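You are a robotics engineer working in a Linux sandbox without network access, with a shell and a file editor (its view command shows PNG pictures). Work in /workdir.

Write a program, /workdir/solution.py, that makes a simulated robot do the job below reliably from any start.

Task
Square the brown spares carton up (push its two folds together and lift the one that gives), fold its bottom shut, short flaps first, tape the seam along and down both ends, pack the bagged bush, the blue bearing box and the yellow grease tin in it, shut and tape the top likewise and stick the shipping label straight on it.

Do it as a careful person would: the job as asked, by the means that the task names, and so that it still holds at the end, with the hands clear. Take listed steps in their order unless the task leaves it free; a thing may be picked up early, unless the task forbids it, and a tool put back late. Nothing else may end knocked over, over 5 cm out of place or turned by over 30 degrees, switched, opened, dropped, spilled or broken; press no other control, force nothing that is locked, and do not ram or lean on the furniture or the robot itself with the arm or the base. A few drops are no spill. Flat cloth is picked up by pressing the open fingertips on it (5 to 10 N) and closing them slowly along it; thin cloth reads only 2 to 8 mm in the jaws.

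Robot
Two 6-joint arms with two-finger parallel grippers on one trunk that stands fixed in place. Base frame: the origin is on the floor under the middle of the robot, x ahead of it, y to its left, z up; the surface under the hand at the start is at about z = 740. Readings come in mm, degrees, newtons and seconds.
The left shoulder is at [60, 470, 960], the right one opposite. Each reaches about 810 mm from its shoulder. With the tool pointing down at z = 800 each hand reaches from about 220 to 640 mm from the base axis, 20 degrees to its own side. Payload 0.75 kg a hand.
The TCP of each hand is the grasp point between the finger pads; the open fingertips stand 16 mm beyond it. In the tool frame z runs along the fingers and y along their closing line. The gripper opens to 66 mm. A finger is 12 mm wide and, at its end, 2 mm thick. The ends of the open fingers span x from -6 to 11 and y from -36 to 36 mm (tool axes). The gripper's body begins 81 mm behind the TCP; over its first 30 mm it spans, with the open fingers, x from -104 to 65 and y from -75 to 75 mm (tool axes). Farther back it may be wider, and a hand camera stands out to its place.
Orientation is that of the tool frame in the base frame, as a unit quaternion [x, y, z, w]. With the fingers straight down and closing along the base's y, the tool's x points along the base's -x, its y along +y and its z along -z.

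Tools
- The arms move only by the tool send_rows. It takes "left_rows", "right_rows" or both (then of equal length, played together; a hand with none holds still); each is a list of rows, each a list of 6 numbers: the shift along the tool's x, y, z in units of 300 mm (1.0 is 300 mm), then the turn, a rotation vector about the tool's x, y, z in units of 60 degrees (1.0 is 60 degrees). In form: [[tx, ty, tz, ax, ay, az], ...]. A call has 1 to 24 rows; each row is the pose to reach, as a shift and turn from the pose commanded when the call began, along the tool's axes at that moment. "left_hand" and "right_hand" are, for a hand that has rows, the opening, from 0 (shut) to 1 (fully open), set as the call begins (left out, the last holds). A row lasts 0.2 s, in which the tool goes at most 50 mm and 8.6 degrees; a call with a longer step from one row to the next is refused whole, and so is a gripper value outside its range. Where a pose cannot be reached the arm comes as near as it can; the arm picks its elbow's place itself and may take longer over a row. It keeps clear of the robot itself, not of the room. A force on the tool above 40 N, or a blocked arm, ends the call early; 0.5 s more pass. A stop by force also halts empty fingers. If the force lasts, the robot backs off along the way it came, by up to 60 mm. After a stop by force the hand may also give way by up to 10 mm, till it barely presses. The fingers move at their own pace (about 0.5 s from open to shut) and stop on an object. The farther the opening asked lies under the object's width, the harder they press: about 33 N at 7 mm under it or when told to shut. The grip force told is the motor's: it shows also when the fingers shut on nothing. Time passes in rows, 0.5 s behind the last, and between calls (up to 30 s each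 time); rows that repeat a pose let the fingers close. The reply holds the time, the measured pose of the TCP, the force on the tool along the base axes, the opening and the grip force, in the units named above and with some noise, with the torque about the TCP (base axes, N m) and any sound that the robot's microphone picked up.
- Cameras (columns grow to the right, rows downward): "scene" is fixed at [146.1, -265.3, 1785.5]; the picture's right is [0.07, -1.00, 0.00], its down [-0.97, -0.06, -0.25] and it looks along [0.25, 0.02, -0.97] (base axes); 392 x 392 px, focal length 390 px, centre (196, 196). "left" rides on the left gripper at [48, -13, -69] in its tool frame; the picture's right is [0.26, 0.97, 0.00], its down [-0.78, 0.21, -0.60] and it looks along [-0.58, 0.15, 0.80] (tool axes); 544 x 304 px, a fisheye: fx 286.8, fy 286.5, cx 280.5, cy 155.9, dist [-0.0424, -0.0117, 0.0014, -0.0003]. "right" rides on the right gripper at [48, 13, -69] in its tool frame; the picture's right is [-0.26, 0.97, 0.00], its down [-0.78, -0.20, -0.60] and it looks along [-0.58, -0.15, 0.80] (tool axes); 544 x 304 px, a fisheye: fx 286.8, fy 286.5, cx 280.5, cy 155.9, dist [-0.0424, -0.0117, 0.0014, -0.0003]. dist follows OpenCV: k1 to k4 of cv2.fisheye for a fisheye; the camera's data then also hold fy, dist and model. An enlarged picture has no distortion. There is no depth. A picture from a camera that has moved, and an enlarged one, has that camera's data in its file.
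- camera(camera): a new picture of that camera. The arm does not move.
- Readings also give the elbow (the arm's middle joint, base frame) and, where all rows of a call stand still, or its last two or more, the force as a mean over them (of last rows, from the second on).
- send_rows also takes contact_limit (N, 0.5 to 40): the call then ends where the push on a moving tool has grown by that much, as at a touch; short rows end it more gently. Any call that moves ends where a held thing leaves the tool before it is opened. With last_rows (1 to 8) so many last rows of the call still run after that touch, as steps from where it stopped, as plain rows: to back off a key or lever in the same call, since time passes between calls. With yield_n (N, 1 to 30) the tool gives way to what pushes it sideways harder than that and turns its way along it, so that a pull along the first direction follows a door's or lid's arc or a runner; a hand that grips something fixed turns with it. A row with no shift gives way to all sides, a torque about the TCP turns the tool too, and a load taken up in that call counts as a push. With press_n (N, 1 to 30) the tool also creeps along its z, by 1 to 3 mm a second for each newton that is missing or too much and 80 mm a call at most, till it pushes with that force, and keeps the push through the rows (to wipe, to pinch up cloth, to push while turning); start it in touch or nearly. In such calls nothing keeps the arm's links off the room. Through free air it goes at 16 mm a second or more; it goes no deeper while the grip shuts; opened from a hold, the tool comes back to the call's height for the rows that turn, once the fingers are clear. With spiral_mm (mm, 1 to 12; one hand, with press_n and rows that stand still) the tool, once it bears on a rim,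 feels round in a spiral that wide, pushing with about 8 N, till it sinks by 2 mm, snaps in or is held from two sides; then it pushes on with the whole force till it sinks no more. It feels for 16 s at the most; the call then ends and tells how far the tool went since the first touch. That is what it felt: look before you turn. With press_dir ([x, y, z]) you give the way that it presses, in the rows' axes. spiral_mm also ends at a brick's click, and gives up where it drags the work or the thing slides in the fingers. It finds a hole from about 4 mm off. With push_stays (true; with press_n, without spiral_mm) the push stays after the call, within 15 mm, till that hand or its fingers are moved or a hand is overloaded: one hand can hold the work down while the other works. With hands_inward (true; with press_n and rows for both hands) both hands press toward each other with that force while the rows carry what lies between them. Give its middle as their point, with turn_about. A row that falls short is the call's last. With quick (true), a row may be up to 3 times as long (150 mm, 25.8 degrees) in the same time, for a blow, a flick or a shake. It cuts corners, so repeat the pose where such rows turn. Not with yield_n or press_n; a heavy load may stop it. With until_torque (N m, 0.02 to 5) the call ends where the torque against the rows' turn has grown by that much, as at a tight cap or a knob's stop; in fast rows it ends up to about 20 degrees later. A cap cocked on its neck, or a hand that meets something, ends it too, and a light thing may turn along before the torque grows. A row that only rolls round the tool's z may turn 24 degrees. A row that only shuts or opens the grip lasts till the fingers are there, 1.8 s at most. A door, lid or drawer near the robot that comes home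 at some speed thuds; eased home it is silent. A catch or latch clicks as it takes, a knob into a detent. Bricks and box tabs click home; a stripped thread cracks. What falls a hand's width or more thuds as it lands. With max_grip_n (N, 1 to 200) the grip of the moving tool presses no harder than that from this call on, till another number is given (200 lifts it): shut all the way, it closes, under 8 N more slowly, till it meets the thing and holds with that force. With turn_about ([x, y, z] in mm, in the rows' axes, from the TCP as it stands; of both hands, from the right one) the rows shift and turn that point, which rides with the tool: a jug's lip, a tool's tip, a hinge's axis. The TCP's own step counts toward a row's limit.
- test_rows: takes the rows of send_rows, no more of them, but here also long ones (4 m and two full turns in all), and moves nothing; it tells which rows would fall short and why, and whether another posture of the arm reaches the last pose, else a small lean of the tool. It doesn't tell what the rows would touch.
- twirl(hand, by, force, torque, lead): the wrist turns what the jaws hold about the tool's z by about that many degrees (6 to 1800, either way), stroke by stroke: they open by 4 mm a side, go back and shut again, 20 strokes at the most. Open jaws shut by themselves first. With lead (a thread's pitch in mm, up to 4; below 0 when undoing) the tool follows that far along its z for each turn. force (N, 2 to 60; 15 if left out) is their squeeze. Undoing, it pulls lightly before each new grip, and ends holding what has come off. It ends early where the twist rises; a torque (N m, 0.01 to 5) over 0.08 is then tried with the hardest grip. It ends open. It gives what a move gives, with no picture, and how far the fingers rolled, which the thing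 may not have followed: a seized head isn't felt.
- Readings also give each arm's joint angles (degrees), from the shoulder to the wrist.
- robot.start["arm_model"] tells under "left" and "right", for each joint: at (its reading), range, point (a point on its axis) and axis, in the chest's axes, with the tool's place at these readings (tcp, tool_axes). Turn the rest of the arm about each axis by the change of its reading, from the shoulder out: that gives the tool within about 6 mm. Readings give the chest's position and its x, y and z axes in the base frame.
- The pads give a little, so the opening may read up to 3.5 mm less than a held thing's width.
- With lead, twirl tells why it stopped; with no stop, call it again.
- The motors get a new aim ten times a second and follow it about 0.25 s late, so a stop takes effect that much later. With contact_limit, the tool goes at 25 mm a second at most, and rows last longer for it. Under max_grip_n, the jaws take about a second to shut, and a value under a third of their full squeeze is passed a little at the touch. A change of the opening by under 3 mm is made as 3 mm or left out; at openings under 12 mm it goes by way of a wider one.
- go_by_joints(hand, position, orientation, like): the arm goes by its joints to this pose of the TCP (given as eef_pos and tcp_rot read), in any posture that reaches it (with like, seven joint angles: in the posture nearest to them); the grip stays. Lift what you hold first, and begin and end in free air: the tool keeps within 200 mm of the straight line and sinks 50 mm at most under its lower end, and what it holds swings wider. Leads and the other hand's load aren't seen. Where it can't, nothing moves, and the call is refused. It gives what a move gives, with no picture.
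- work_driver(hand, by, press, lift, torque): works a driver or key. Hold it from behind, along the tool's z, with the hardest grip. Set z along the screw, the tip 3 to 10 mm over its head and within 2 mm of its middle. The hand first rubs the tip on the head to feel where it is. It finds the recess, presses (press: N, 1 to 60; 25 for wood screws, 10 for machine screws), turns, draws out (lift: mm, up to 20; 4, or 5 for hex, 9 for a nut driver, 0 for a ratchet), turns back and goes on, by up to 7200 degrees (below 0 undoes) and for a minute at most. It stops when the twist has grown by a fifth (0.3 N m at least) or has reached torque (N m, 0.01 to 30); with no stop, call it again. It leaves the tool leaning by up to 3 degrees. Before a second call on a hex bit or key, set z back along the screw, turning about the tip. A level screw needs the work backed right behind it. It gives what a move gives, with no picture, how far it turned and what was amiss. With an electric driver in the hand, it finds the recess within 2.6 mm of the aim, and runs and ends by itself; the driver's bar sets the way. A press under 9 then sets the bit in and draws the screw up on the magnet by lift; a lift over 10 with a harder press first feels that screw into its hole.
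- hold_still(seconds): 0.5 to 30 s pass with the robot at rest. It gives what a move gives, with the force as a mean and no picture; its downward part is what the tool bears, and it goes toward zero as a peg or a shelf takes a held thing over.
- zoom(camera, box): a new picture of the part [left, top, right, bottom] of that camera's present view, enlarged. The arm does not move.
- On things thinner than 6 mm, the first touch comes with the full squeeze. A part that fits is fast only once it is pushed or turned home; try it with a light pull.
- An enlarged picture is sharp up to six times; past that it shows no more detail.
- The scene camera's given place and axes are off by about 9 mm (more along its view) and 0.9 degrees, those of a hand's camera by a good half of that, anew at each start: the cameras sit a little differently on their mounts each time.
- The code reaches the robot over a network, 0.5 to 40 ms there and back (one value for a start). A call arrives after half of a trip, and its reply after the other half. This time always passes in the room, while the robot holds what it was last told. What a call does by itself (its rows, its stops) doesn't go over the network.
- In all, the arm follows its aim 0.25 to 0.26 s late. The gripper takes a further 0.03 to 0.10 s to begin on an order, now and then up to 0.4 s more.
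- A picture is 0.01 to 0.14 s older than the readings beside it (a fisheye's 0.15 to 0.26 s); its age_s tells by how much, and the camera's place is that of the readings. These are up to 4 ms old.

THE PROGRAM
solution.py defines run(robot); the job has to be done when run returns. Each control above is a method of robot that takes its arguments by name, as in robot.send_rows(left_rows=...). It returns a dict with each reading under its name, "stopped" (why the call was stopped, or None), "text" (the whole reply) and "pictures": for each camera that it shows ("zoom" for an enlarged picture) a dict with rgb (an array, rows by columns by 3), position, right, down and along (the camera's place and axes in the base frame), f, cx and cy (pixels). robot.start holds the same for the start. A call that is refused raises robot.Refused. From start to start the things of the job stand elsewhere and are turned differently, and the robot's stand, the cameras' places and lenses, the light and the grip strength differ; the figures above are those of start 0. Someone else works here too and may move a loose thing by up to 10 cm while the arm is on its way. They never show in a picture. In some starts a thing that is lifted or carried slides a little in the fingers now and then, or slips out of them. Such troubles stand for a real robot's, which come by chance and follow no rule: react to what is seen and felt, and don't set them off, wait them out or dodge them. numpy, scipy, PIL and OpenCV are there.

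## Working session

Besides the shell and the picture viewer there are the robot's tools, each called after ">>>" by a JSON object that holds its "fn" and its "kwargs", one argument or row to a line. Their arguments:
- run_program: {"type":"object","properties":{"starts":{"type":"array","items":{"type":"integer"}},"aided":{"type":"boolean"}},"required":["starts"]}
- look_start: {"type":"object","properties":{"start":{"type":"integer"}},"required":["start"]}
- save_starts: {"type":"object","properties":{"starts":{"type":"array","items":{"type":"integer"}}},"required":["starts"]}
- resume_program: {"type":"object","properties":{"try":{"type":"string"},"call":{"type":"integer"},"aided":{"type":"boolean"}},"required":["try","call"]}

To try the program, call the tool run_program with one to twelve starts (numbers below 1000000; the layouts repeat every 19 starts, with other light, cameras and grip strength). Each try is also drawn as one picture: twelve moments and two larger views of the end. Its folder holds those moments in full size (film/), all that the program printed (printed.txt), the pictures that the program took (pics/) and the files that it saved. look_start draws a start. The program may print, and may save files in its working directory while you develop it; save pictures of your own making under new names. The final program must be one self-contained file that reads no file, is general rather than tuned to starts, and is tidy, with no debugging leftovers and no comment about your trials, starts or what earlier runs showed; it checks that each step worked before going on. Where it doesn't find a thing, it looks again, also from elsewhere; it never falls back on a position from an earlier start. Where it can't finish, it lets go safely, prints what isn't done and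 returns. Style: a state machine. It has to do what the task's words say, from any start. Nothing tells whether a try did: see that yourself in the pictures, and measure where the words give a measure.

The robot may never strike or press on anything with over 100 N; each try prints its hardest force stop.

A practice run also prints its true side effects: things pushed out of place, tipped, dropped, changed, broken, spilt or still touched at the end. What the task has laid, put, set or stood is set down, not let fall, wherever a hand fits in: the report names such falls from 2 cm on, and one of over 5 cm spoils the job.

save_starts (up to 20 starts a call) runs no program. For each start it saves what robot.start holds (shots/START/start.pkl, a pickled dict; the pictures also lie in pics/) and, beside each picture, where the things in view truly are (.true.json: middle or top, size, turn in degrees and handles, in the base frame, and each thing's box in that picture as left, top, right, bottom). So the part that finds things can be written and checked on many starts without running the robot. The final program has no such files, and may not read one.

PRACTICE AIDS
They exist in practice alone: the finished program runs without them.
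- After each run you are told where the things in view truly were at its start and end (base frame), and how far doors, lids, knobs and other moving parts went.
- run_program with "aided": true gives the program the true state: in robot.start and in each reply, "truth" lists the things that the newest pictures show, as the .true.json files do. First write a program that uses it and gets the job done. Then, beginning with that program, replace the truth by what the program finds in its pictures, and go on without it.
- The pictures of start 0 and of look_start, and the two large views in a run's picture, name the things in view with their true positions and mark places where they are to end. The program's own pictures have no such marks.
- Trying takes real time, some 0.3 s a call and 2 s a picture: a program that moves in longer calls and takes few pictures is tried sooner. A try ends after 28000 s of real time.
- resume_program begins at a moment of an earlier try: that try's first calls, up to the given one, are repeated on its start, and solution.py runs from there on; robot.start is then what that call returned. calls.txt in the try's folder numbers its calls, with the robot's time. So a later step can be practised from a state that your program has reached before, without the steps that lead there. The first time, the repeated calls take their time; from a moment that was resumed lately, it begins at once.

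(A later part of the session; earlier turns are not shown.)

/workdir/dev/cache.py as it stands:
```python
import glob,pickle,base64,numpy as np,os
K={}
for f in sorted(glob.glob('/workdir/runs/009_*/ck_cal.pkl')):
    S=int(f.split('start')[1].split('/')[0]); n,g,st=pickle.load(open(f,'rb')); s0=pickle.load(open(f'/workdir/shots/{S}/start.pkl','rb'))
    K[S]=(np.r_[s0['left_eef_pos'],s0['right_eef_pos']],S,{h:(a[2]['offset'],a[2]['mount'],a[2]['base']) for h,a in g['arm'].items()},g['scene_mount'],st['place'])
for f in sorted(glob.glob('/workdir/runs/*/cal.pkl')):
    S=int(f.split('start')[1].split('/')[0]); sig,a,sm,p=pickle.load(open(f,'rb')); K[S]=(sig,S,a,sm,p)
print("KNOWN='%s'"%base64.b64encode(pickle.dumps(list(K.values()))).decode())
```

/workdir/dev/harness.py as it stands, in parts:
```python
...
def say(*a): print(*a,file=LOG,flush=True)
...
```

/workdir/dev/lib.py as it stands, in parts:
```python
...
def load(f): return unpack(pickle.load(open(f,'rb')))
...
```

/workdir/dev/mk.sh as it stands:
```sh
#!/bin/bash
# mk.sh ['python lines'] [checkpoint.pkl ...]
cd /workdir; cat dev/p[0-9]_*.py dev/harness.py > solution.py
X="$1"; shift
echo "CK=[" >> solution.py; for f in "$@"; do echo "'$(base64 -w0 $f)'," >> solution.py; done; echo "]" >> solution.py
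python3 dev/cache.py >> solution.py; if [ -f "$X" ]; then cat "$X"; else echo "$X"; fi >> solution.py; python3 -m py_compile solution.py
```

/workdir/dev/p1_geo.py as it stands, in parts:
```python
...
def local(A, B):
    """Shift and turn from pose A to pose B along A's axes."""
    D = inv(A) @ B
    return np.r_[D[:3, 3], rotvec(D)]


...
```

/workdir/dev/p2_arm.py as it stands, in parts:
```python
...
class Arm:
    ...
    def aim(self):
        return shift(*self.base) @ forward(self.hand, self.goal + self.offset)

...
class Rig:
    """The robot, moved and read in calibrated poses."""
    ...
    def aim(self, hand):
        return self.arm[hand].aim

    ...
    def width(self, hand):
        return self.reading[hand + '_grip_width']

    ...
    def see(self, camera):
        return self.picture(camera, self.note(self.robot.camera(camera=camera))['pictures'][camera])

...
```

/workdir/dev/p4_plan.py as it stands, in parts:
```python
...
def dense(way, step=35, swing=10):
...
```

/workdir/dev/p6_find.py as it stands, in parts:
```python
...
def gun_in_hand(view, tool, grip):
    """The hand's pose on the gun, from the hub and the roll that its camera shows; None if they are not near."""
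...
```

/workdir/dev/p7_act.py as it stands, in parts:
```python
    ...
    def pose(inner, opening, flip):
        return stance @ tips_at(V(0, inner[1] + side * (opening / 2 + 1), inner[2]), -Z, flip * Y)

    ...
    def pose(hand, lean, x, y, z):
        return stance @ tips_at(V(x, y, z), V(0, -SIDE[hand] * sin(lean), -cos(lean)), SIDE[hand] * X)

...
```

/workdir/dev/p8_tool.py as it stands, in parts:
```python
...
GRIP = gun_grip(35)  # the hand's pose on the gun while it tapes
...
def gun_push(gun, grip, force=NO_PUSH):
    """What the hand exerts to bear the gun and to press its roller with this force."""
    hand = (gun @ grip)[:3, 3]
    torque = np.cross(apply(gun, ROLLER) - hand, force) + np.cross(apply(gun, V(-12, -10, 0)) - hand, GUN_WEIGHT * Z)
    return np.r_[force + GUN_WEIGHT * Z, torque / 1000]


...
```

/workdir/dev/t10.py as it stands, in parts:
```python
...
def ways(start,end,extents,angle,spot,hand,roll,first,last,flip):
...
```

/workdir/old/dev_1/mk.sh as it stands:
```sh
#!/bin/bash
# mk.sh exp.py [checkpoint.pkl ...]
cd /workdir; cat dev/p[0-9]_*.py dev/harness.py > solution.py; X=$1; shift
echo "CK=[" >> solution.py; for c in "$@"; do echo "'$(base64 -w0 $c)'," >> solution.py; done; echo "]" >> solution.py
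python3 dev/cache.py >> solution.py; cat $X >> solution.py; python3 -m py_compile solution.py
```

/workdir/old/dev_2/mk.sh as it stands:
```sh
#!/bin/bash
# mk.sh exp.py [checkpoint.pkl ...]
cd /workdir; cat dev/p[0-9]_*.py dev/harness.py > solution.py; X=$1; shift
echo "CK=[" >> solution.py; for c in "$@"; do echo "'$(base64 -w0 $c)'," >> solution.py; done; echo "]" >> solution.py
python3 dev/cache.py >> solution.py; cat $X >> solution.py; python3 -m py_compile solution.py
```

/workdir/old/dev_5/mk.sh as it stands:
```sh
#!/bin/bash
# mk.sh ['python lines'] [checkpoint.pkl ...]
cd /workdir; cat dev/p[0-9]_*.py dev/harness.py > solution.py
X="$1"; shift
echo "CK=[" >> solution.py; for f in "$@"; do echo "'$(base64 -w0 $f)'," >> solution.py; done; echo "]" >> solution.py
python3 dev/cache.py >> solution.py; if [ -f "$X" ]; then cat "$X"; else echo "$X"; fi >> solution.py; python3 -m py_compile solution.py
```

View /workdir/tmp/a.png

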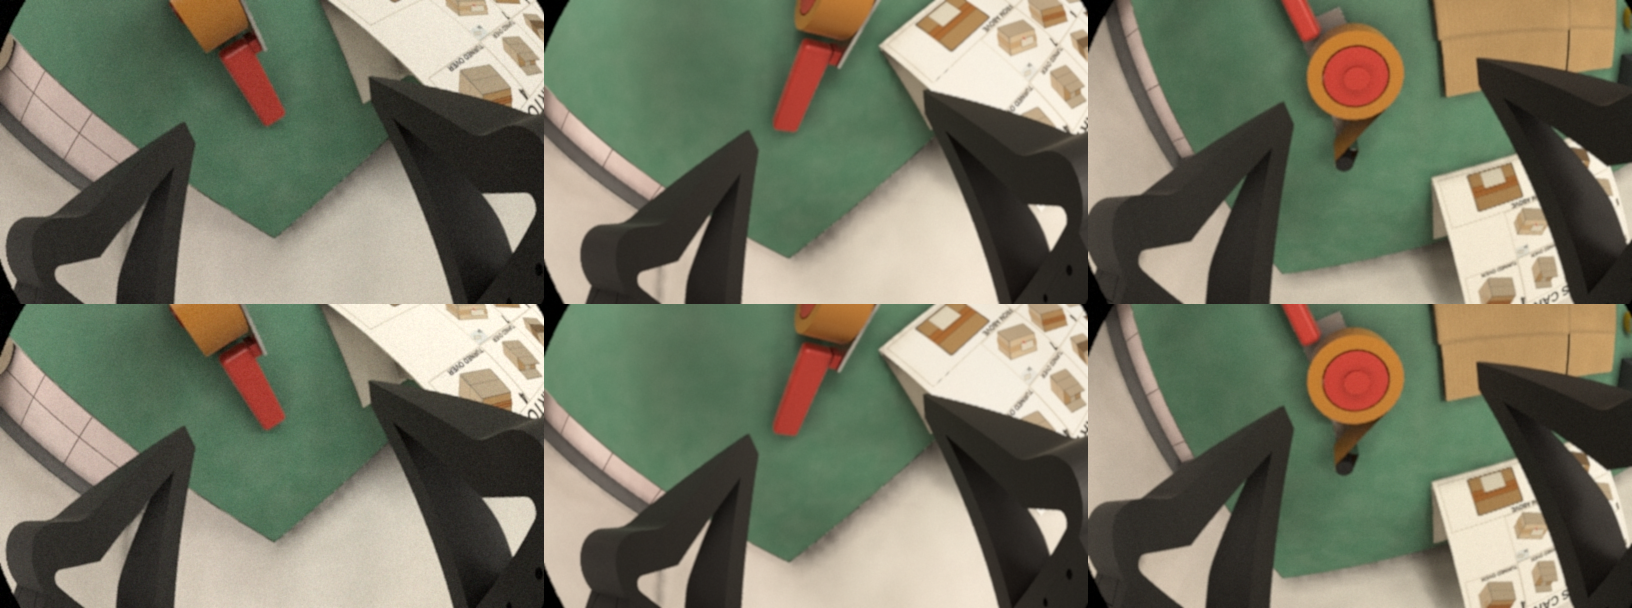

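```bash
cd /workdir && ls runs/075_start36/ck*take_gun* | head -2; cat > tmp/x1.py <<'EOF'
_move=Rig.move
def slowmove(g,ways,step=40,swing=7,**o):
    if step==25 and swing==5.5 and 'right' in ways and len(ways['right'])>3:
        way=dense([g.aim('right')]+list(ways['right']),25,5.5)[1:]
        for i,T in enumerate(way[:16]):
            _move(g,{'right':T},step=30,swing=7,push={'right':gun_push(T@inv(GRIP),GRIP)})
            say('row',i+1,'t',g.robot.t,'w',g.width('right'),g.reading['right_grasp_force'],g.arm['right'].read.round(),g.pose('right')[:3,3].round())
            if i%2: v=g.see('right'); s=gun_in_hand(v,g.pose('right'),GRIP); say('    ',s is not None and local(GRIP,s))
        raise SystemExit
    return _move(g,ways,step,swing,**o)
Rig.move=slowmove
_run=run
def run(robot):
    try: _run(robot)
    except SystemExit: pass
STOP_AT=lambda job,name: name=='ready_gun'
EOF
dev/mk.sh tmp/x1.py $(ls runs/075_start36/ck*take_gun* | head -1)
```

```text
runs/075_start36/ck_203_take_gun.pkl
runs/075_start36/ck_280_take_gun.pkl
```

>>> {"fn": "resume_program", "kwargs": {
  "try": "075_start36",
  "call": 203,
  "aided": true
}}

```text
start 36: the program ran to its end; ended at 360 s after 22 calls; force stops 0; side effects: none; picture: runs/076_start36/film.png
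truly, at the start (base frame, mm): brown spares carton middle [405.0, -205.0, 742.0], turned -81.0 degrees; bagged bush middle [307.0, -25.0, 760.0], turned 156.0 degrees; brown spares carton inside top [361.0, -212.0, 828.0], turned -81.0 degrees; blue bearing box middle [303.0, 199.0, 751.0], turned -69.0 degrees; yellow grease tin middle [389.0, 64.0, 755.0], turned 44.0 degrees; shipping label middle [559.0, -54.0, 815.0], turned -93.0 degrees; brown spares carton left bottom flap middle [311.0, -184.0, 749.0], turned to 0.0 degrees (shut 90.0, open 0.0); brown spares carton front bottom flap middle [313.0, -219.0, 742.0], turned to 0.0 degrees (shut 90.0, open 0.0); brown spares carton left wall middle [400.0, -170.0, 749.0], turned to 2.0 degrees (shut 90.0, open 0.0); label feeder middle [585.0, -56.0, 777.0], turned -93.0 degrees; brown spares carton left top flap middle [489.0, -156.0, 749.0], turned to 0.0 degrees (shut 90.0, open 0.0); brown spares carton back bottom flap middle [339.0, -387.0, 752.0], turned to 0.0 degrees (shut 90.0, open 0.0); brown spares carton back wall middle [432.0, -373.0, 752.0], turned to 178.0 degrees (shut 90.0, open 0.0); brown spares carton front top flap middle [498.0, -190.0, 742.0], turned to 0.0 degrees (shut 90.0, open 0.0); brown spares carton back top flap middle [524.0, -358.0, 752.0], turned to 0.0 degrees (shut 90.0, open 0.0)
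truly, at the end (base frame, mm): brown spares carton middle [282.0, -225.0, 876.0], turned -51.0 degrees; bagged bush middle [276.0, 99.0, 760.0], turned 111.0 degrees; brown spares carton inside top [350.0, -171.0, 921.0], turned -51.0 degrees; blue bearing box middle [303.0, 199.0, 751.0], turned -69.0 degrees; yellow grease tin middle [389.0, 64.0, 755.0], turned 44.0 degrees; shipping label middle [559.0, -54.0, 815.0], turned -93.0 degrees; green tote tag middle [270.0, 605.0, 783.0], turned -90.0 degrees; cross divider middle [435.0, 568.0, 768.0], turned 0.0 degrees; cross divider middle [435.0, 616.0, 768.0], turned 0.0 degrees; divider stand middle [383.0, 640.0, 753.0], turned -90.0 degrees; cross divider middle [435.0, 664.0, 768.0], turned 0.0 degrees; red tape gun middle [431.0, -681.0, 769.0], turned 10.0 degrees
truly, parts that move: brown spares carton left bottom flap turns from 90 (shut) to 0 (open) degrees: 0 at the start, 0 to 172 on the way, 88.9 at the end; brown spares carton front bottom flap turns from 90 (shut) to 0 (open) degrees: 0 at the start, -1.1 to 90.3 on the way, 53.4 at the end; brown spares carton left wall turns from 90 (shut) to 0 (open) degrees: 2 at the start, 2 to 135.1 on the way, 87.8 at the end; brown spares carton left top flap turns from 90 (shut) to 0 (open) degrees: 0 at the start, 0 to 0 on the way, 0 at the end; brown spares carton back bottom flap turns from 90 (shut) to 0 (open) degrees: 0 at the start, -1.3 to 90.3 on the way, 53.4 at the end; brown spares carton back wall turns from 90 (shut) to 0 (open) degrees: 178 at the start, 45 to 178 on the way, 92.2 at the end; brown spares carton front top flap turns from 90 (shut) to 0 (open) degrees: 0 at the start, -0.8 to 1.3 on the way, 1 at the end; brown spares carton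 back top flap turns from 90 (shut) to 0 (open) degrees: 0 at the start, 0 to 2.2 on the way, 0.3 at the end
take_gun: stopped in row 1 (right hand): the held thing left the tool; the commanded pose is now the measured one
Not done: shut and tape its bottom; pack the bagged bush; pack the blue bearing box; pack the yellow grease tin; shut and tape its top; stick the label on
```

```bash
cd /workdir && cut -c1-150 runs/076*/log.txt | tail -32
```

```text
resumed take_gun 203 2.8
== take_gun #203 t 0
   STANCE [ 354.7 -169.4] 38.2 share 0.69 400 
   stance err [ 5.2 -1.8 -0.8]
   TRUTH  carton@[ 282 -226  876] y-51.0 t90 bbf=90 bw=92 fbf=90 lbf=90 lw=88 rbf=92 rw=88
CHOSE right look_from.make [30.   0.4  0.  -1. ] 5 [-41.  -3. 109.  26.  79.  -1.]
   GUN [ 474. -590.] 3
   gun 71 (340, -580, 960) 71
#211 at r p [ 404 -623  760] e [ 0.5 -1.7  1.6] F [-6  1 12] w 45.1 q [-34  25 136 113  24  26]
row 1 t 346.6 w 21.8 32.8 [-34.  14. 136.  85.  22.  55.] [ 406. -624.  815.]
row 2 t 347.5 w 21.8 32.8 [-34.   9. 136.  72.  23.  70.] [ 404. -621.  839.]
     [-3.9 -0.2 -3.3  0.3  0.2  0.4]
row 3 t 348.6 w 21.8 33.0 [-34.   5. 135.  59.  25.  84.] [ 405. -621.  864.]
row 4 t 349.3 w 26.3 0.1 [-33.   0. 133.  49.  28.  95.] [ 407. -621.  891.]
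     False
  STOP #220 stopped in row 1 (right hand): the held thing left the tool; the commanded pose is now the measured one
TROUBLE take_gun stopped in row 1 (right hand): the held thing left the tool; the commanded pose is now the measured one | order:253 < play:307 < move
== ready_gun #225 t 360
END t 360 calls 225 ['shut and tape its bottom', 'pack the bagged bush', 'pack the blue bearing box', 'pack the yellow grease tin', 'shut and tape its
```

```bash
cd /workdir && ls runs/075_start37/ck*ready_gun* | tail -5 | xargs -n1 basename | tr '\n' ' '; python3 - <<'EOF'
exec(open('/workdir/dev/lib.py').read())
for d in ('075_start37','075_start36','073_start16'):
    seen=set()
    for f in sorted(glob.glob(f'runs/{d}/v*.pkl')):
        n=int(os.path.basename(f)[1:4])
        if n<{'075_start37':490,'075_start36':815,'073_start16':495}[d]: continue
        v=load(f)
        for t in getattr(v,'truth',[]):
            if 'gun' in t['name'] and str(t['centre']) not in seen: seen.add(str(t['centre'])); print(d,os.path.basename(f),{k:x for k,x in t.items() if k!='box'})
EOF
grep "TROUBLE restore\|GUN" runs/075_start36/log.txt | tail -6 | cut -c1-200; sed -n 43,48p dev/p3_see.py; sed -n 104,120p dev/p3_see.py;  sed -n 139,170p dev/p3_see.py; sed -n 204,216p dev/p3_see.py
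```

```text
ck_504_ready_gun.pkl ck_528_ready_gun.pkl ck_549_ready_gun.pkl ck_570_ready_gun.pkl ck_591_ready_gun.pkl 075_start37 v515r.pkl {'name': 'red tape gun', 'centre': [536.0, -589.0, 789.0], 'size': [307.0, 125.0, 58.0], 'yaw': 169.0, 'tilt': 90, 'foot_top_z': [676.0, 903.0], 'handles': [[627.0, -608.0, 772.0]]}
075_start36 v824r.pkl {'name': 'red tape gun', 'centre': [572.0, -559.0, 789.0], 'size': [307.0, 125.0, 58.0], 'yaw': 125.0, 'tilt': 90, 'foot_top_z': [676.0, 903.0], 'handles': [[625.0, -636.0, 772.0]]}
073_start16 v524r.pkl {'name': 'red tape gun', 'centre': [560.0, -263.0, 789.0], 'size': [307.0, 125.0, 58.0], 'yaw': -148.0, 'tilt': 90, 'foot_top_z': [676.0, 903.0], 'handles': [[639.0, -214.0, 772.0]]}
TROUBLE restore_gun the right arm finds no clear way to do it | expect:117 < choose:673 < shift_gun:1681 < move_gun:2109 < restore_gun:2271
   GUN [ 612. -606.] -60 err [-99.3 -15.7 174.6]
TROUBLE restore_gun the right arm finds no clear way to do it | expect:117 < choose:673 < shift_gun:1681 < move_gun:2109 < restore_gun:2271
   GUN [ 615. -606.] -59 err [-100.6  -18.2  176.1]
TROUBLE restore_gun the right arm finds no clear way to do it | expect:117 < choose:673 < shift_gun:1681 < move_gun:2109 < restore_gun:2271
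TROUBLE restore_gun the tape gun is not to be made out | locate_gun:2035 < restore_gun:2267
COLOURS = {'mat': (-0.16, 0.13, -0.2, 0.16, 0.25), 'card': (0.4, 0.78, -0.4, 0.0, 0.3), 'tape': (0.56, 0.98, -1.9, -0.4, 0.25),
           'red': (1.0, 3, -0.4, 0.5, 0.1), 'yellow': (0.2, 0.56, -4, -0.35, 1.0), 'blue': (-1.5, 0.2, 0.42, 2, 0.2),
           'pale': (0.16, 0.45, 0.04, 0.33, 0.8), 'white': (0.16, 0.45, 0.0, 0.33, 1.2)}


class View:
    def outline(self, colours, ground=(), most=300):
        """Rays to the places where these colours meet those of the ground, or any other."""
        thing = opened(self.mask(*colours))
        ground = opened(self.mask(*ground)) if ground else ~ndimage.binary_fill_holes(thing)
        thing, ground = (cv2.GaussianBlur(mask.astype(np.float32), (0, 0), 1.5) for mask in (thing, ground))
        return self.rays(crossings(thing - ground, (thing > 0.08) & (ground > 0.08), most))

    def card_outline(self, most=400):
        """Rays to the places where card meets the mat."""
        near = grown(opened(self.mask('card')), 7) & grown(opened(self.mask('mat')), 7)
        return self.rays(crossings(self.image[..., 0] - 1.33 * self.image[..., 1], near, most))

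    def misses(self, rays, pose, quads):
        """Pixels by which each ray misses the outline of the quads at this pose."""
        return outside(rays, apply(inv(self.pose) @ pose, quads)) * self.f[0]


def outside(rays, quads):
    """Angle by which each ray from the origin misses the union of the quads; below 0 inside."""
    normals = np.cross(quads, np.roll(quads, -1, 1))
    normals /= norm(normals, axis=2, keepdims=True) + 1e-12
    middle = quads.mean(1)
    middle /= norm(middle, axis=1, keepdims=True)
    normals *= -np.sign(np.einsum('qed,qd->qe', normals, middle))[..., None]
    by_edges = (rays @ normals.reshape(-1, 3).T).reshape(len(rays), len(quads), 4).max(2)
    spread = np.arccos(np.einsum('qed,qd->qe', quads / norm(quads, axis=2, keepdims=True), middle).min(1).clip(-1, 1))
    return np.maximum(by_edges, np.arccos((rays @ middle.T).clip(-1, 1)) - spread).min(1)


def slopes(function, x, step=1e-3):
    value = function(x)
    return value, np.column_stack([(function(x + d) - value) / step for d in step * np.eye(len(x))])


def robust_fit(misses, spread, widest=16.0):
    """Parameters of about this spread that make most misses (px) vanish; their covariance; the share that fits."""
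    x, spread = np.zeros(len(spread)), np.asarray(spread, float)
    for scale in np.geomspace(widest, 0.5, 6):
        for _ in range(6):
            e, J = slopes(lambda v: misses(v * spread), x)
            weight = 60 / max(len(e), 1) / (scale ** 2 + e ** 2)
            H = J.T @ (J * weight[:, None]) + np.eye(len(x))
            change = np.linalg.solve(H, J.T @ (weight * e) + x)
            x = x - change
            if np.abs(J @ change).max(initial=0) < 0.15 * scale:
                break
    return x * spread, inv(H) * np.outer(spread, spread), np.sum(np.abs(e) < 1.2) / max(len(e), 1)


def box_faces(low, high):
    """The six faces of a box between two corners."""
    corners = V(*itertools.product(*zip(low, high)))
    return corners[[[0, 1, 3, 2], [4, 5, 7, 6], [0, 1, 5, 4], [2, 3, 7, 6], [0, 2, 6, 4], [1, 3, 7, 5]]]


def drum_faces(radius, low, high):
    """Faces that cover an upright cylinder: overlapping strips across its ends, and its sides."""
    strips = [apply(turn(z=a), box_faces((-radius, -radius * 0.134, low), (radius, radius * 0.134, high))[[0, 1, 4, 5]])
              for a in range(0, 180, 15)]
    return np.vstack(strips)
```

```bash
cd /workdir && ls dev && wc -l dev/p*.py && cat dev/mk.sh && ls runs | tail -20
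```

```text
base.py
cache.py
dry.py
drypatch.py
e1.py
e10.py
e11.py
e12.py
e13.py
e14.py
e15.py
e16.py
e17.py
e18.py
e19.py
e2.py
e20.py
e21.py
e22.py
e23.py
e24.py
e25.py
e26.py
e3.py
e4.py
e5.py
e6.py
e7.py
e8.py
e9.py
first.py
harness.py
lay.py
layouts.pkl
layouts.py
lg.sh
lib.py
mk.sh
mont.py
old
p1_geo.py
p2_arm.py
p3_see.py
p4_plan.py
p5_cal.py
p6_find.py
p7_act.py
p8_tool.py
p9_job.py
rep.sh
stscan.py
t1.py
t10.py
t11.py
t2.py
t3.py
t4.py
t5.py
t6.py
t7.py
t8.py
t9.py
vis.py
    94 dev/p1_geo.py
   269 dev/p2_arm.py
   214 dev/p3_see.py
   172 dev/p4_plan.py
   127 dev/p5_cal.py
   209 dev/p6_find.py
   470 dev/p7_act.py
   349 dev/p8_tool.py
   545 dev/p9_job.py
  2449 total
#!/bin/bash
# mk.sh ['python lines'] [checkpoint.pkl ...]
cd /workdir; cat dev/p[0-9]_*.py dev/harness.py > solution.py
X="$1"; shift
echo "CK=[" >> solution.py; for f in "$@"; do echo "'$(base64 -w0 $f)'," >> solution.py; done; echo "]" >> solution.py
python3 dev/cache.py >> solution.py; if [ -f "$X" ]; then cat "$X"; else echo "$X"; fi >> solution.py; python3 -m py_compile solution.py
073_start15
073_start16
073_start17
073_start2
073_start4
073_start6
073_start8
073_start9
074_start8
075_start20
075_start21
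075_start22
075_start29
075_start30
075_start31
075_start32
075_start34
075_start36
075_start37
076_start36
```

```bash
cd /workdir && cat dev/p9_job.py
```

```text
# ---------------------------------------------------------------- the job

LOOKOUTS = [V(x, y, TABLE) for x, y in ((350, 170), (380, -620), (520, 120), (330, -60), (500, -380), (300, -780), (300, 300))]
FROM_ABOVE = [V(0, 0, -1), V(0.4, 0, -1), V(0.3, 0.5, -1), V(0.3, -0.5, -1)]
STEPS = ['square the carton', 'shut and tape its bottom', *(f'pack the {name}' for name in ITEMS), 'shut and tape its top', 'stick the label on']
TRIES, VISITS = 5, 20  # within a step: the most troubles in a state, and the most times that it is entered


class Job:
    """The state machine: each state looks, acts, checks and returns the next state."""

    def __init__(self, robot):
        self.rig = Rig(robot)
        self.calibrated = False
        self.done, self.visits, self.troubles, self.troubled = set(), Counter(), Counter(), False
        self.table = self.label = self.gun = None
        self.leaflet, self.feeder, self.items = [], [], {}
        self.place, self.angle, self.slide = None, FLAT, None  # the lying carton, and how far it is to slide in the squaring
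        self.stance, self.work = None, None  # the squared carton, and where it should stand
        self.top, self.folds, self.tipped = TALL, np.zeros(4), -90  # the height and the flaps of the end that is next, and its tipping
        self.gun_home = None  # where the gun lay before it was first touched
        self.stroke = None  # while the gun is in the hand: where it was taken, its transit and its lean on the last wall
        self.held = None  # hand, name and way back of a thing to pack
        self.label_hold = None
        self.strips = 0

    def finish(self, step):
        self.done.add(step)
        self.visits, self.troubles = Counter(), Counter()

    # ------------------------------------------------------------ what stands where

    @property
    def posture(self):
        return self.top, self.folds, self.tipped

    @property
    def unpacked(self):
        return [name for name in ITEMS if f'pack the {name}' not in self.done]

    def blocks(self, *without):
        """The obstacles on the table besides the carton."""
        things = {name: [item_block(name, pose)] for name, pose in self.items.items() if not in_carton(pose)}
        things.update(leaflet=self.leaflet, feeder=self.feeder, gun=[] if self.gun is None else gun_blocks(self.gun))
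        return [part for name, parts in things.items() if name not in without for part in parts]

    def carton(self):
        if self.stance is not None:
            return [tipped_block(self.stance, *self.posture)]
        return [] if self.place is None else [tube_block(self.place, self.angle)]

    def park(self, hands=HANDS):
        for hand in hands:
            travel(self.rig, hand, parked(self.rig.arm[hand]), self.blocks() + self.carton())

    def views(self, near, size, hands):
        """Pictures of a place and then of the whole table, from ever more standpoints."""
        if near is not None:
            yield self.rig.look(near, size)
        yield self.rig.see('scene')
        for point in [near] * (near is not None) + LOOKOUTS:
            hand = min(hands, key=lambda hand: norm(point - SHOULDER[hand]))
            with suppress(Trouble):
                yield look_from(self.rig, hand, point, FROM_ABOVE, 380, self.blocks() + self.carton())

    def seek(self, what, find, near=None, size=400, hands=HANDS):
        """What find() makes out in the first picture that shows it."""
        for view in self.views(near, size, hands):
            found = find(view)
            if found is not None:
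                return found
        raise Trouble(f'the {what} is not to be seen')

    def locate_flat(self):
        self.park()
        self.place = self.seek('flat carton', flat_carton)
        self.place = self.seek('flat carton', flat_carton, lying(*self.place, FLAT)[:3, 3], 620)

    def locate_tube(self, angles):
        self.park()
        found = self.seek('carton', lambda view: find_tube(view, self.place, angles), lying(*self.place, 60)[:3, 3], 620)
        self.place, self.angle = found[:3], found[3]
        say('TUBE', found); tr(self.rig)  # DEV

    def locate_carton(self, hands=HANDS):
        self.park(hands)
        self.stance, self.tipped = self.seek('carton', lambda view: find_stance(view, self.stance, *self.posture),
                                             self.stance[:3, 3] + Z * self.top * 0.7, 520, hands)
        check_stance(self)  # DEV

    def locate_item(self, name):
        near = self.items[name][:3, 3] if name in self.items else None
        self.items[name] = self.seek(name, lambda view: find_item(view, name, self.table), near)
        check_item(self, name)  # DEV

    def locate_contents(self):
        """Tick off what lies in the open carton, and find the rest. What was set down in there and is nowhere else, lies hidden."""
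        view = self.rig.look(self.stance[:3, 3] + 40 * Z, 330)
        for name in self.unpacked:
            found = find_packed(view, name, self.stance)
            if found is not None:
                self.items[name] = found
                check_item(self, name)  # DEV
            elif in_carton(self.items[name]):
                with suppress(Trouble):
                    self.locate_item(name)
            else:
                self.locate_item(name)
            if in_carton(self.items[name]):
                self.finish(f'pack the {name}')

    def locate_label(self):
        rough = self.seek('label', lambda view: find_label(view, level(500, 0, TABLE + FEEDER_HEIGHT), 600, 900))
        self.label = self.seek('label', lambda view: find_label(view, rough, 240, 240), rough[:3, 3], 260)
        self.feeder = feeder_blocks(self.label)

    def locate_gun(self):
        """Find the gun, and look at it from close above until it lies in the picture's middle."""
        point = None if self.gun is None else apply(self.gun, GUN_MIDDLE)
        for _ in range(4):
            if point is None:
                point = self.seek('tape gun', lambda view: spot_red(view, self.table), hands=['right'])
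            view = look_from(self.rig, 'right', point, FROM_ABOVE, 330, self.blocks() + self.carton())
            self.gun, aim = find_gun(view, self.table), point
            point = spot_red(view, self.table) if self.gun is None else apply(self.gun, GUN_MIDDLE)
            if self.gun is not None and norm((point - aim)[:2]) < 60:
                check_gun(self)  # DEV
                return
        raise Trouble('the tape gun is not to be made out')

    # ------------------------------------------------------------ moving things

    def free_spots(self, name, sweep):
        """Places on the table for a thing, clear of the sweep and of all else; first those which both hands reach best."""
        blocks, spots = [TRUNK, *self.blocks(name), *self.carton()], []
        for spot in grid(level(380, 100), 320, 400, 20).reshape(-1, 3):
            room = min(gap(np.r_[spot + 20 * Z, 36][None], blocks), gap(sweep, [item_block(name, shift(*spot))]) - 10)
            if room > 15 and inside(self.table, spot) > 36 and norm(spot - self.items[name][:3, 3]) > 25:
                spots.append((norm(spot[:2] - V(320, 90)) + 4 * max(0, 45 - room), *spot[:2]))
        return [level(x, y, TABLE, 15 + 30 * (rank % 3)) for rank, (_, x, y) in enumerate(sorted(spots))]

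    def plan_packing(self, name, source):
        """The cost of packing a thing from this place, its berth (another's, if its own is taken) and the plan or None."""
        stance = self.work if self.stance is None else self.stance
        packed = [item_block(*item) for item in self.items.items() if in_carton(item[1])]
        berth = max((stance @ BERTHS[other] for other in (name, *ITEMS)), key=lambda T: min(gap(T[None, :3, 3] + 10 * Z, packed), 20))
        cost, plan = plan_carry(self.rig.arm['right'], name, source, berth, self.blocks(name) + open_carton(stance, LOW + FLAP - CARD))
        return cost, berth, plan

    def carry(self, hand, name, target, plan):
        """Take a thing from its place to the target; a close look puts it right between the jaws."""
        rig, source, ((pick, above), (put, over)) = self.rig, self.items[name], plan
        travel(rig, hand, above, self.blocks() + self.carton())
        rig.grip({hand: 66}, 2)
        seen = find_item(rig.see(hand), name, self.table, source)
        if seen is not None:
            self.items[name], off, across = seen, (seen - source)[:3, 3], (source @ pick)[:3, 1]
            check_item(self, name)  # DEV
            expect(norm(off) < 30, f'the {name} has been moved')
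            source = shift(*across * (off @ across)) @ source @ turn(z=(name == BOX) * wrap(heading(seen) - heading(source), 90))
        way = item_way(hand, name, source, pick, True)
        self.held = hand, name, way
        grasp_item(rig, hand, name, way)
        travel(rig, hand, over, self.blocks(name) + self.carton())
        release_item(rig, hand, name, item_way(hand, name, target, put, False))
        self.held, self.items[name] = None, target

    def set_aside(self, name, sweep, handy):
        """Move a thing to a free spot; if handy, to one from which it can be packed. Tells whether there was one."""
        source, spots = self.items[name], self.free_spots(name, sweep)
        if handy:
            costs = V(*(self.plan_packing(name, spot)[0] + rank for rank, spot in enumerate(spots[:45])))
            spots = [spots[rank] for rank in np.argsort(costs) if costs[rank] < np.inf]
        for spot in spots[:12] if handy else spots[:96:8]:
            plans = {hand: plan_carry(self.rig.arm[hand], name, source, spot, self.blocks(name) + self.carton()) for hand in HANDS}
            hand = min(HANDS, key=lambda hand: plans[hand][0])
            if plans[hand][1]:
                say('ASIDE', name, hand, source[:2, 3], spot[:2, 3], handy)  # DEV
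                self.carry(hand, name, spot, plans[hand][1])
                return True
        return False

    def set_upright(self):
        turn_carton(self.rig, self.stance, self.work, self.posture, self.blocks())
        self.stance, self.tipped = self.work, 0

    def astray(self, strict=False):
        """Look at the carton, and set it back if it has wandered or tipped; tells whether it had. After a trouble, less will do."""
        self.locate_carton()
        off, (far, askew), self.troubled = local(self.work, self.stance), (12, 4) if strict or self.troubled else (45, 15), False
        if not self.tipped and norm(off[:2]) < far and abs(off[5] - 2) < askew:
            return False
        say('ASTRAY', off, self.tipped)  # DEV
        self.set_upright()
        return True

    def plan_taping(self, gun, stance, spare=6):
        return plan_gun(self.rig.arm['right'], gun, stance, self.top, self.blocks('gun', *ITEMS), spare)

    def move_gun(self, goal):
        say('NUDGE', self.gun[:2, 3], round(heading(self.gun)), '->', goal[:2, 3], round(heading(goal)))  # DEV
        self.gun_home = self.gun if self.gun_home is None else self.gun_home
        shift_gun(self.rig, self.gun, goal, self.blocks('gun') + self.carton())
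        self.gun = goal

    def lay_gun_back(self):
        rig, (place, way, _) = self.rig, self.stroke
        nearest = int(np.argmin([norm(local(rig.aim('right'), T)) for T in way]))
        rig.move({'right': way[nearest::-1]}, step=25, swing=5.5, push={'right': gun_push(place, GRIP)})
        release_gun(rig, place)
        self.gun, self.stroke = place, None

    def set_gun_handy(self, stance, sweep):
        places = handy_gun_places(self.gun, self.table, self.blocks('gun') + self.carton(), sweep)
        goal = next((T for T in places[:6] if self.plan_taping(T, stance)), None)
        expect(goal is not None, 'there is no way to lead the tape gun over the carton')
        self.move_gun(goal)

    # ------------------------------------------------------------ states: getting ready

    def survey(self):
        self.park()
        views = [self.rig.see(camera) for camera in ('scene', *HANDS)]
        self.table = find_table(views)
        self.locate_label()
        self.leaflet = leaflet_blocks(find_leaflet(views[0], self.label))
        self.locate_flat()
        if not self.calibrated:
            return self.calibrate
        self.gun = find_gun(views[2], self.table)
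        self.locate_gun()
        for name in ITEMS:
            self.locate_item(name)
        return self.make_room

    def calibrate(self):
        calibrate(self.rig, self.place, self.blocks())
        self.calibrated = True
        return self.survey

    def make_room(self):
        """Move the gun, the things to pack and the flat carton until there is room to open the carton."""
        self.locate_flat()
        self.work = plan_stance(self.rig, self.table, self.blocks(*ITEMS))
        loose = [(50, gun_blocks(self.gun))] + [(12, [item_block(*item)]) for item in self.items.items()]
        goal, self.slide = plan_squaring(self.rig, self.place, self.table, self.blocks('gun', *ITEMS), loose)
        sweep = np.vstack([squaring_sweep(goal, self.slide), drag_sweep(self.place, goal), work_room(self.work)])
        if gap(squaring_sweep(goal, self.slide), gun_blocks(self.gun)) < ELBOW_ROOM or not self.plan_taping(self.gun, self.work):
            self.locate_gun()
            self.set_gun_handy(self.work, sweep)
            return self.make_room
        for name, pose in self.items.items():
            if gap(sweep, [item_block(name, pose)]) < ELBOW_ROOM:
                self.locate_item(name)
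                expect(self.set_aside(name, sweep, True) or self.set_aside(name, sweep, False), f'the {name} cannot be moved')
                return self.make_room
        if np.array_equal(goal, self.place):
            return self.square
        before, goal = self.place, drag_flat(self.rig, self.place, goal, self.blocks())
        self.locate_flat()
        expect(norm(self.place - goal) < max(norm(before - goal) - 2, 8), 'the flat carton does not follow the hand')
        return self.make_room

    # ------------------------------------------------------------ states: the carton

    def square(self):
        slide, self.slide = self.slide, None
        if slide is None:
            self.locate_tube((FLAT, 45, 85))
            if self.angle < 15:
                self.angle = FLAT
            slide = next((s for s in (0, 45, 90, 135) if gap(squaring_sweep(self.place, s), self.blocks()) > 6), 0)
        if self.angle < 72:
            self.place, self.angle = square_carton(self.rig, self.place, self.angle, slide, self.blocks()), 85
            self.locate_tube((85, 50))
        expect(72 < self.angle < 108, 'the carton springs back from square')
        self.stance = level(*lying(*self.place, self.angle)[:2, 3], TABLE, self.place[2])
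        self.finish('square the carton')
        return self.stand_up

    def stand_up(self):
        """Stand the carton on its top flaps."""
        self.set_upright()
        return self.fold_shorts

    def fold_shorts(self):
        if self.astray():
            return self.fold_shorts
        fold_short_flaps(self.rig, self.stance, self.top, self.blocks())
        self.folds = V(42, 0, 42, 0)
        return self.crease_shorts

    def crease_shorts(self):
        for flap, side in ((0, 1), (2, -1)):
            if self.folds[flap] < 90:
                if self.astray():
                    return self.crease_shorts
                crease_short_flap(self.rig, self.stance, self.top, side, self.blocks())
                self.folds[flap] = 95
        return self.ready_gun

    def ready_gun(self):
        """Before the left hand is tied up, see that carton and gun lie so that the right hand can tape."""
        if self.astray():
            return self.ready_gun
        self.locate_gun()
        if self.plan_taping(self.gun, self.stance):
            return self.fold_longs
        if not self.astray(strict=True):
            self.set_gun_handy(self.stance, work_room(self.stance))
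        return self.ready_gun

    def fold_longs(self):
        self.locate_carton()
        fold_long_flaps(self.rig, self.stance, self.top, self.blocks())
        self.folds[:] = 90
        return self.take_gun

    # ------------------------------------------------------------ states: the tape

    def take_gun(self):
        """The left hand holds the flaps down meanwhile."""
        rig = self.rig
        self.locate_carton(['right'])
        expect(abs(local(self.stance, rig.pose('left'))[0]) < 24, 'the left hand does not hold both flaps')
        self.locate_gun()
        plan = self.plan_taping(self.gun, self.stance, 0)
        expect(plan, 'the tape gun does not lie handy')
        lean, via, above = plan
        travel(rig, 'right', above, self.blocks() + self.carton())
        self.gun_home = self.gun if self.gun_home is None else self.gun_home
        way = gun_transit(self.gun, stroke_way(self.stance, self.top, lean)[0], *via)
        grasp_gun(rig, self.gun)
        self.stroke, self.gun = (self.gun, way, lean), None
        rig.move({'right': way}, step=25, swing=5.5, push={'right': gun_push(way[-1] @ inv(GRIP), GRIP)})
        return self.tape

    def tape(self):
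        """See how the gun sits in the jaws; tape if it sits well, else take it anew."""
        rig = self.rig
        rig.stay(['right'], 1)
        expect(rig.width('right') > 10, 'the tape gun has slipped out of the jaws')
        seen = gun_in_hand(rig.see('right'), rig.pose('right'), GRIP)
        if seen is not None: say('   gun in hand: roller', apply(GRIP @ inv(seen), ROLLER) - ROLLER, local(GRIP, seen)); inhand(rig, seen)  # DEV
        if seen is None or norm(local(GRIP, seen)[:3]) > 12 or not HANDLE[0] < rig.width('right') < HANDLE[1]:
            print('tape: the tape gun has slid in the jaws')
            say('SLID')  # DEV
            self.lay_gun_back()
            return self.take_gun
        Stroke(rig, self.stance, self.top, seen).run(self.stroke[2])
        after = gun_in_hand(rig.see('right'), rig.pose('right'), seen); say('   gun after', after is not None and local(seen, after))  # DEV
        return self.return_gun

    def return_gun(self):
        self.lay_gun_back()
        self.let_go('left')
        return self.check_tape

    def restore_gun(self):
        """See that the gun lies where it lay at first."""
        self.locate_gun()
        off = local(self.gun_home, self.gun)
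        if norm(off[:2]) < 25 and abs(off[5]) < 12:
            return self.take_label
        self.move_gun(self.gun_home)
        return self.restore_gun

    def check_tape(self):
        if self.astray():
            return self.check_tape
        view = self.rig.look(self.stance[:3, 3] + Z * self.top, 330)
        keep(view, 'seam%d' % self.rig.robot.n)  # DEV
        shares = [taped(view, self.stance @ shift(z=self.top) @ turn(z=90), 2 * END - 12)]
        for hand, side in SIDE.items():
            wall = self.stance @ facing((0, side * END, self.top - 25), side * Y, X)
            directions = [self.stance[:3, :3] @ V(x, -side, -0.7) for x in (0, 0.35, -0.35, 0.7)]
            view = look_from(self.rig, hand, wall[:3, 3], directions, 230, self.blocks() + self.carton())
            keep(view, 'wall%d' % self.rig.robot.n)  # DEV
            shares.append(taped(view, wall, 40))
        say('TAPE', V(*shares) * 100)  # DEV
        self.strips += 1
        if shares[0] > 0.85 and min(shares) > 0.6:
            self.finish('shut and tape its ' + ('bottom' if self.top == TALL else 'top'))
        else:
            print('check_tape: the tape does not cover the seam and both ends')
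            if self.strips < 3:
                return self.ready_gun
            if shares[0] < 0.5:
                return None
        self.strips = 0
        return self.turn_over if self.top == TALL else self.restore_gun

    def turn_over(self):
        self.top, self.folds, self.tipped = LOW, np.zeros(4), -180
        self.set_upright()
        return self.pack

    # ------------------------------------------------------------ states: the contents

    def pack(self):
        """Pack the next thing, or first bring it within the right hand's reach."""
        if self.astray():
            return self.pack
        self.locate_contents()
        for name in self.unpacked:
            _, berth, plan = self.plan_packing(name, self.items[name])
            if plan:
                self.carry('right', name, berth, plan)
            if plan or self.set_aside(name, work_room(self.stance), True):
                return self.pack
        expect(not self.unpacked, 'the hands find no way to pack the rest')
        return self.fold_shorts

    # ------------------------------------------------------------ states: the label

    def take_label(self):
        rig = self.rig
        if self.astray():
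            return self.take_label
        self.locate_label()
        blocks = self.blocks() + self.carton()
        with suppress(Trouble):
            seen = find_label(look_from(rig, 'left', self.label[:3, 3], FROM_ABOVE, 230, blocks), self.label, 200, 160)
            check_label(self, self.label); seen is None or check_label(self, seen)  # DEV
            self.label = self.label if seen is None else seen
        cost, (flip, aside, pitch, across), q = plan_label(rig.arm['left'], self.label, self.stance, self.blocks('feeder'))
        say('LABEL plan', round(min(cost, 999)), flip, aside, pitch, across)  # DEV
        expect(q is not None, 'the left arm finds no clear way to the label')
        self.label_hold = flip, aside, across
        travel(rig, 'left', q, blocks)
        peel_label(rig, peeling_way(self.label, flip, aside, pitch))
        rig.move({'left': laying_way(label_spot(self.stance, across), flip, aside)[0]}, step=25)
        return self.stick_label

    def stick_label(self):
        """See how the label hangs in the jaws; the left hand lays it on, the right one presses it down."""
        rig, (*hold, across) = self.rig, self.label_hold
        spot = label_spot(self.stance, across)
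        rig.settle(['left'])
        hanging = hanging_label(spot)
        seen = find_label(rig.look(hanging[:3, 3], 300), hanging, 220, 180, 18)
        check_label(self, hanging); say('   hangs', seen is not None and local(hanging, seen))  # DEV
        if seen is None and find_label(rig.look(self.label[:3, 3], 260), self.label, 200, 160) is not None:
            print('stick_label: the label is still on its feeder')
            self.let_go('left')
            return self.take_label
        _, y, _, _, _, yaw = np.zeros(6) if seen is None else local(hanging, seen)
        way = laying_way(spot @ inv(level(0, y, 0, yaw)), *hold)

        def make(*dabbing):
            return [dab_at(spot, x, z, *dabbing) for x, z in ((130, 90), (40, 30), (40, 0), (-50, 0))]

        dabbing, q = choose(rig.arm['right'], make, itertools.product((15, 30), (1, -1)), self.blocks(), 50)
        travel(rig, 'right', q, self.blocks() + self.carton())
        rig.grip({'right': 50}, 2)
        rig.move({'left': way[1:4]}, step=7)
        for x in (40, 15):
            dab(rig, spot, x, *dabbing)
        rig.move({'left': way[4]}, step=2, grip={'left': 14})
        rig.move({'left': way[5]}, step=5)
        rig.move({'left': way[6]}, step=20)
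        for x in (-8, -30, -50):
            dab(rig, spot, x, *dabbing)
        rig.move({'right': shift(z=20) @ rig.aim('right')}, step=8, push={'right': NO_PUSH})
        withdraw(rig, 'right')
        return self.check_label

    def check_label(self):
        self.locate_carton()
        lid = self.stance @ shift(z=self.top)
        label = self.seek('label', lambda view: find_label(view, lid @ turn(z=90), 280, 210), lid[:3, 3], 330)
        off = local(lid, label)
        say('LABEL', off); pic(self.rig, 'end', lid[:3, 3], 330); check_label(self, lid)  # DEV
        expect(abs(wrap(off[5], 90)) < 6, 'the label is askew')
        self.park()
        self.finish('stick the label on')
        return None

    # ------------------------------------------------------------ troubles

    def lift_out(self, hand):
        """Raise a hand that is in the carton straight out of it."""
        here = self.rig.aim(hand)
        if self.stance is not None and gap(hand_hull(here)[-2:, :3], self.carton()) < -8:
            with suppress(Trouble):
                self.rig.move({hand: shift(z=TABLE + self.top + FLAP + 10 - here[2, 3]) @ here}, step=20)

    def let_go(self, hand):
        """Take a hand off whatever it presses or holds."""
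        rig, arm = self.rig, self.rig.arm[hand]
        if arm.push.any():
            with suppress(Trouble):
                rig.move({hand: shift(z=-20 * np.sign(arm.push[2])) @ arm.aim}, step=10, push={hand: NO_PUSH})
        if rig.reading[hand + '_grasp_force'] > 5:
            with suppress(Trouble):
                rig.grip({hand: rig.width(hand) + 12})
        arm.load = NO_LOAD
        self.lift_out(hand)
        if arm.pose[2, 3] < TABLE + 300:
            withdraw(rig, hand)

    def put_down(self):
        """Lay what a hand still carries back where it was taken."""
        rig = self.rig
        if self.stroke and rig.width('right') > 10:
            rig.move({'right': shift(z=40) @ rig.aim('right')}, step=15, push={'right': gun_push(rig.aim('right') @ inv(GRIP), GRIP)})
            self.lay_gun_back()
        if self.held and rig.width(self.held[0]) > 25 and len(rig.arm[self.held[0]].load):
            hand, name, way = self.held
            self.lift_out(hand)
            withdraw(rig, hand, 100)
            travel(rig, hand, choose(rig.arm[hand], lambda: way, [()], [])[1], self.blocks(name) + self.carton())
            release_item(rig, hand, name, way)

    def recover(self, state, trouble):
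        """Let go safely after a trouble; returns the state to go on from, or None."""
        print(f'{state.__name__}: {trouble}')
        self.troubles[state.__name__] += 1
        self.troubled = True
        with suppress(Trouble):
            self.put_down()
        self.stroke = self.held = None
        for hand in HANDS[::-1]:
            self.let_go(hand)
            with suppress(Trouble):
                self.park([hand])
        if self.troubles[state.__name__] >= TRIES:
            return self.take_label if state == self.restore_gun else None
        return {self.stand_up: self.fold_shorts, self.fold_longs: self.ready_gun, self.take_gun: self.ready_gun, self.tape: self.check_tape,
                self.return_gun: self.check_tape, self.turn_over: self.pack, self.stick_label: self.check_label}.get(state, state)


def run(robot):
    job = Job(robot)
    state = job.survey
    while state and job.visits[state.__name__] < VISITS:
        job.visits[state.__name__] += 1
        try:
            state = state()
        except Trouble as trouble:
            state = job.recover(state, trouble)
    left = [step for step in STEPS if step not in job.done]
    print('Not done: ' + '; '.join(left) if left else 'Done.')
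```

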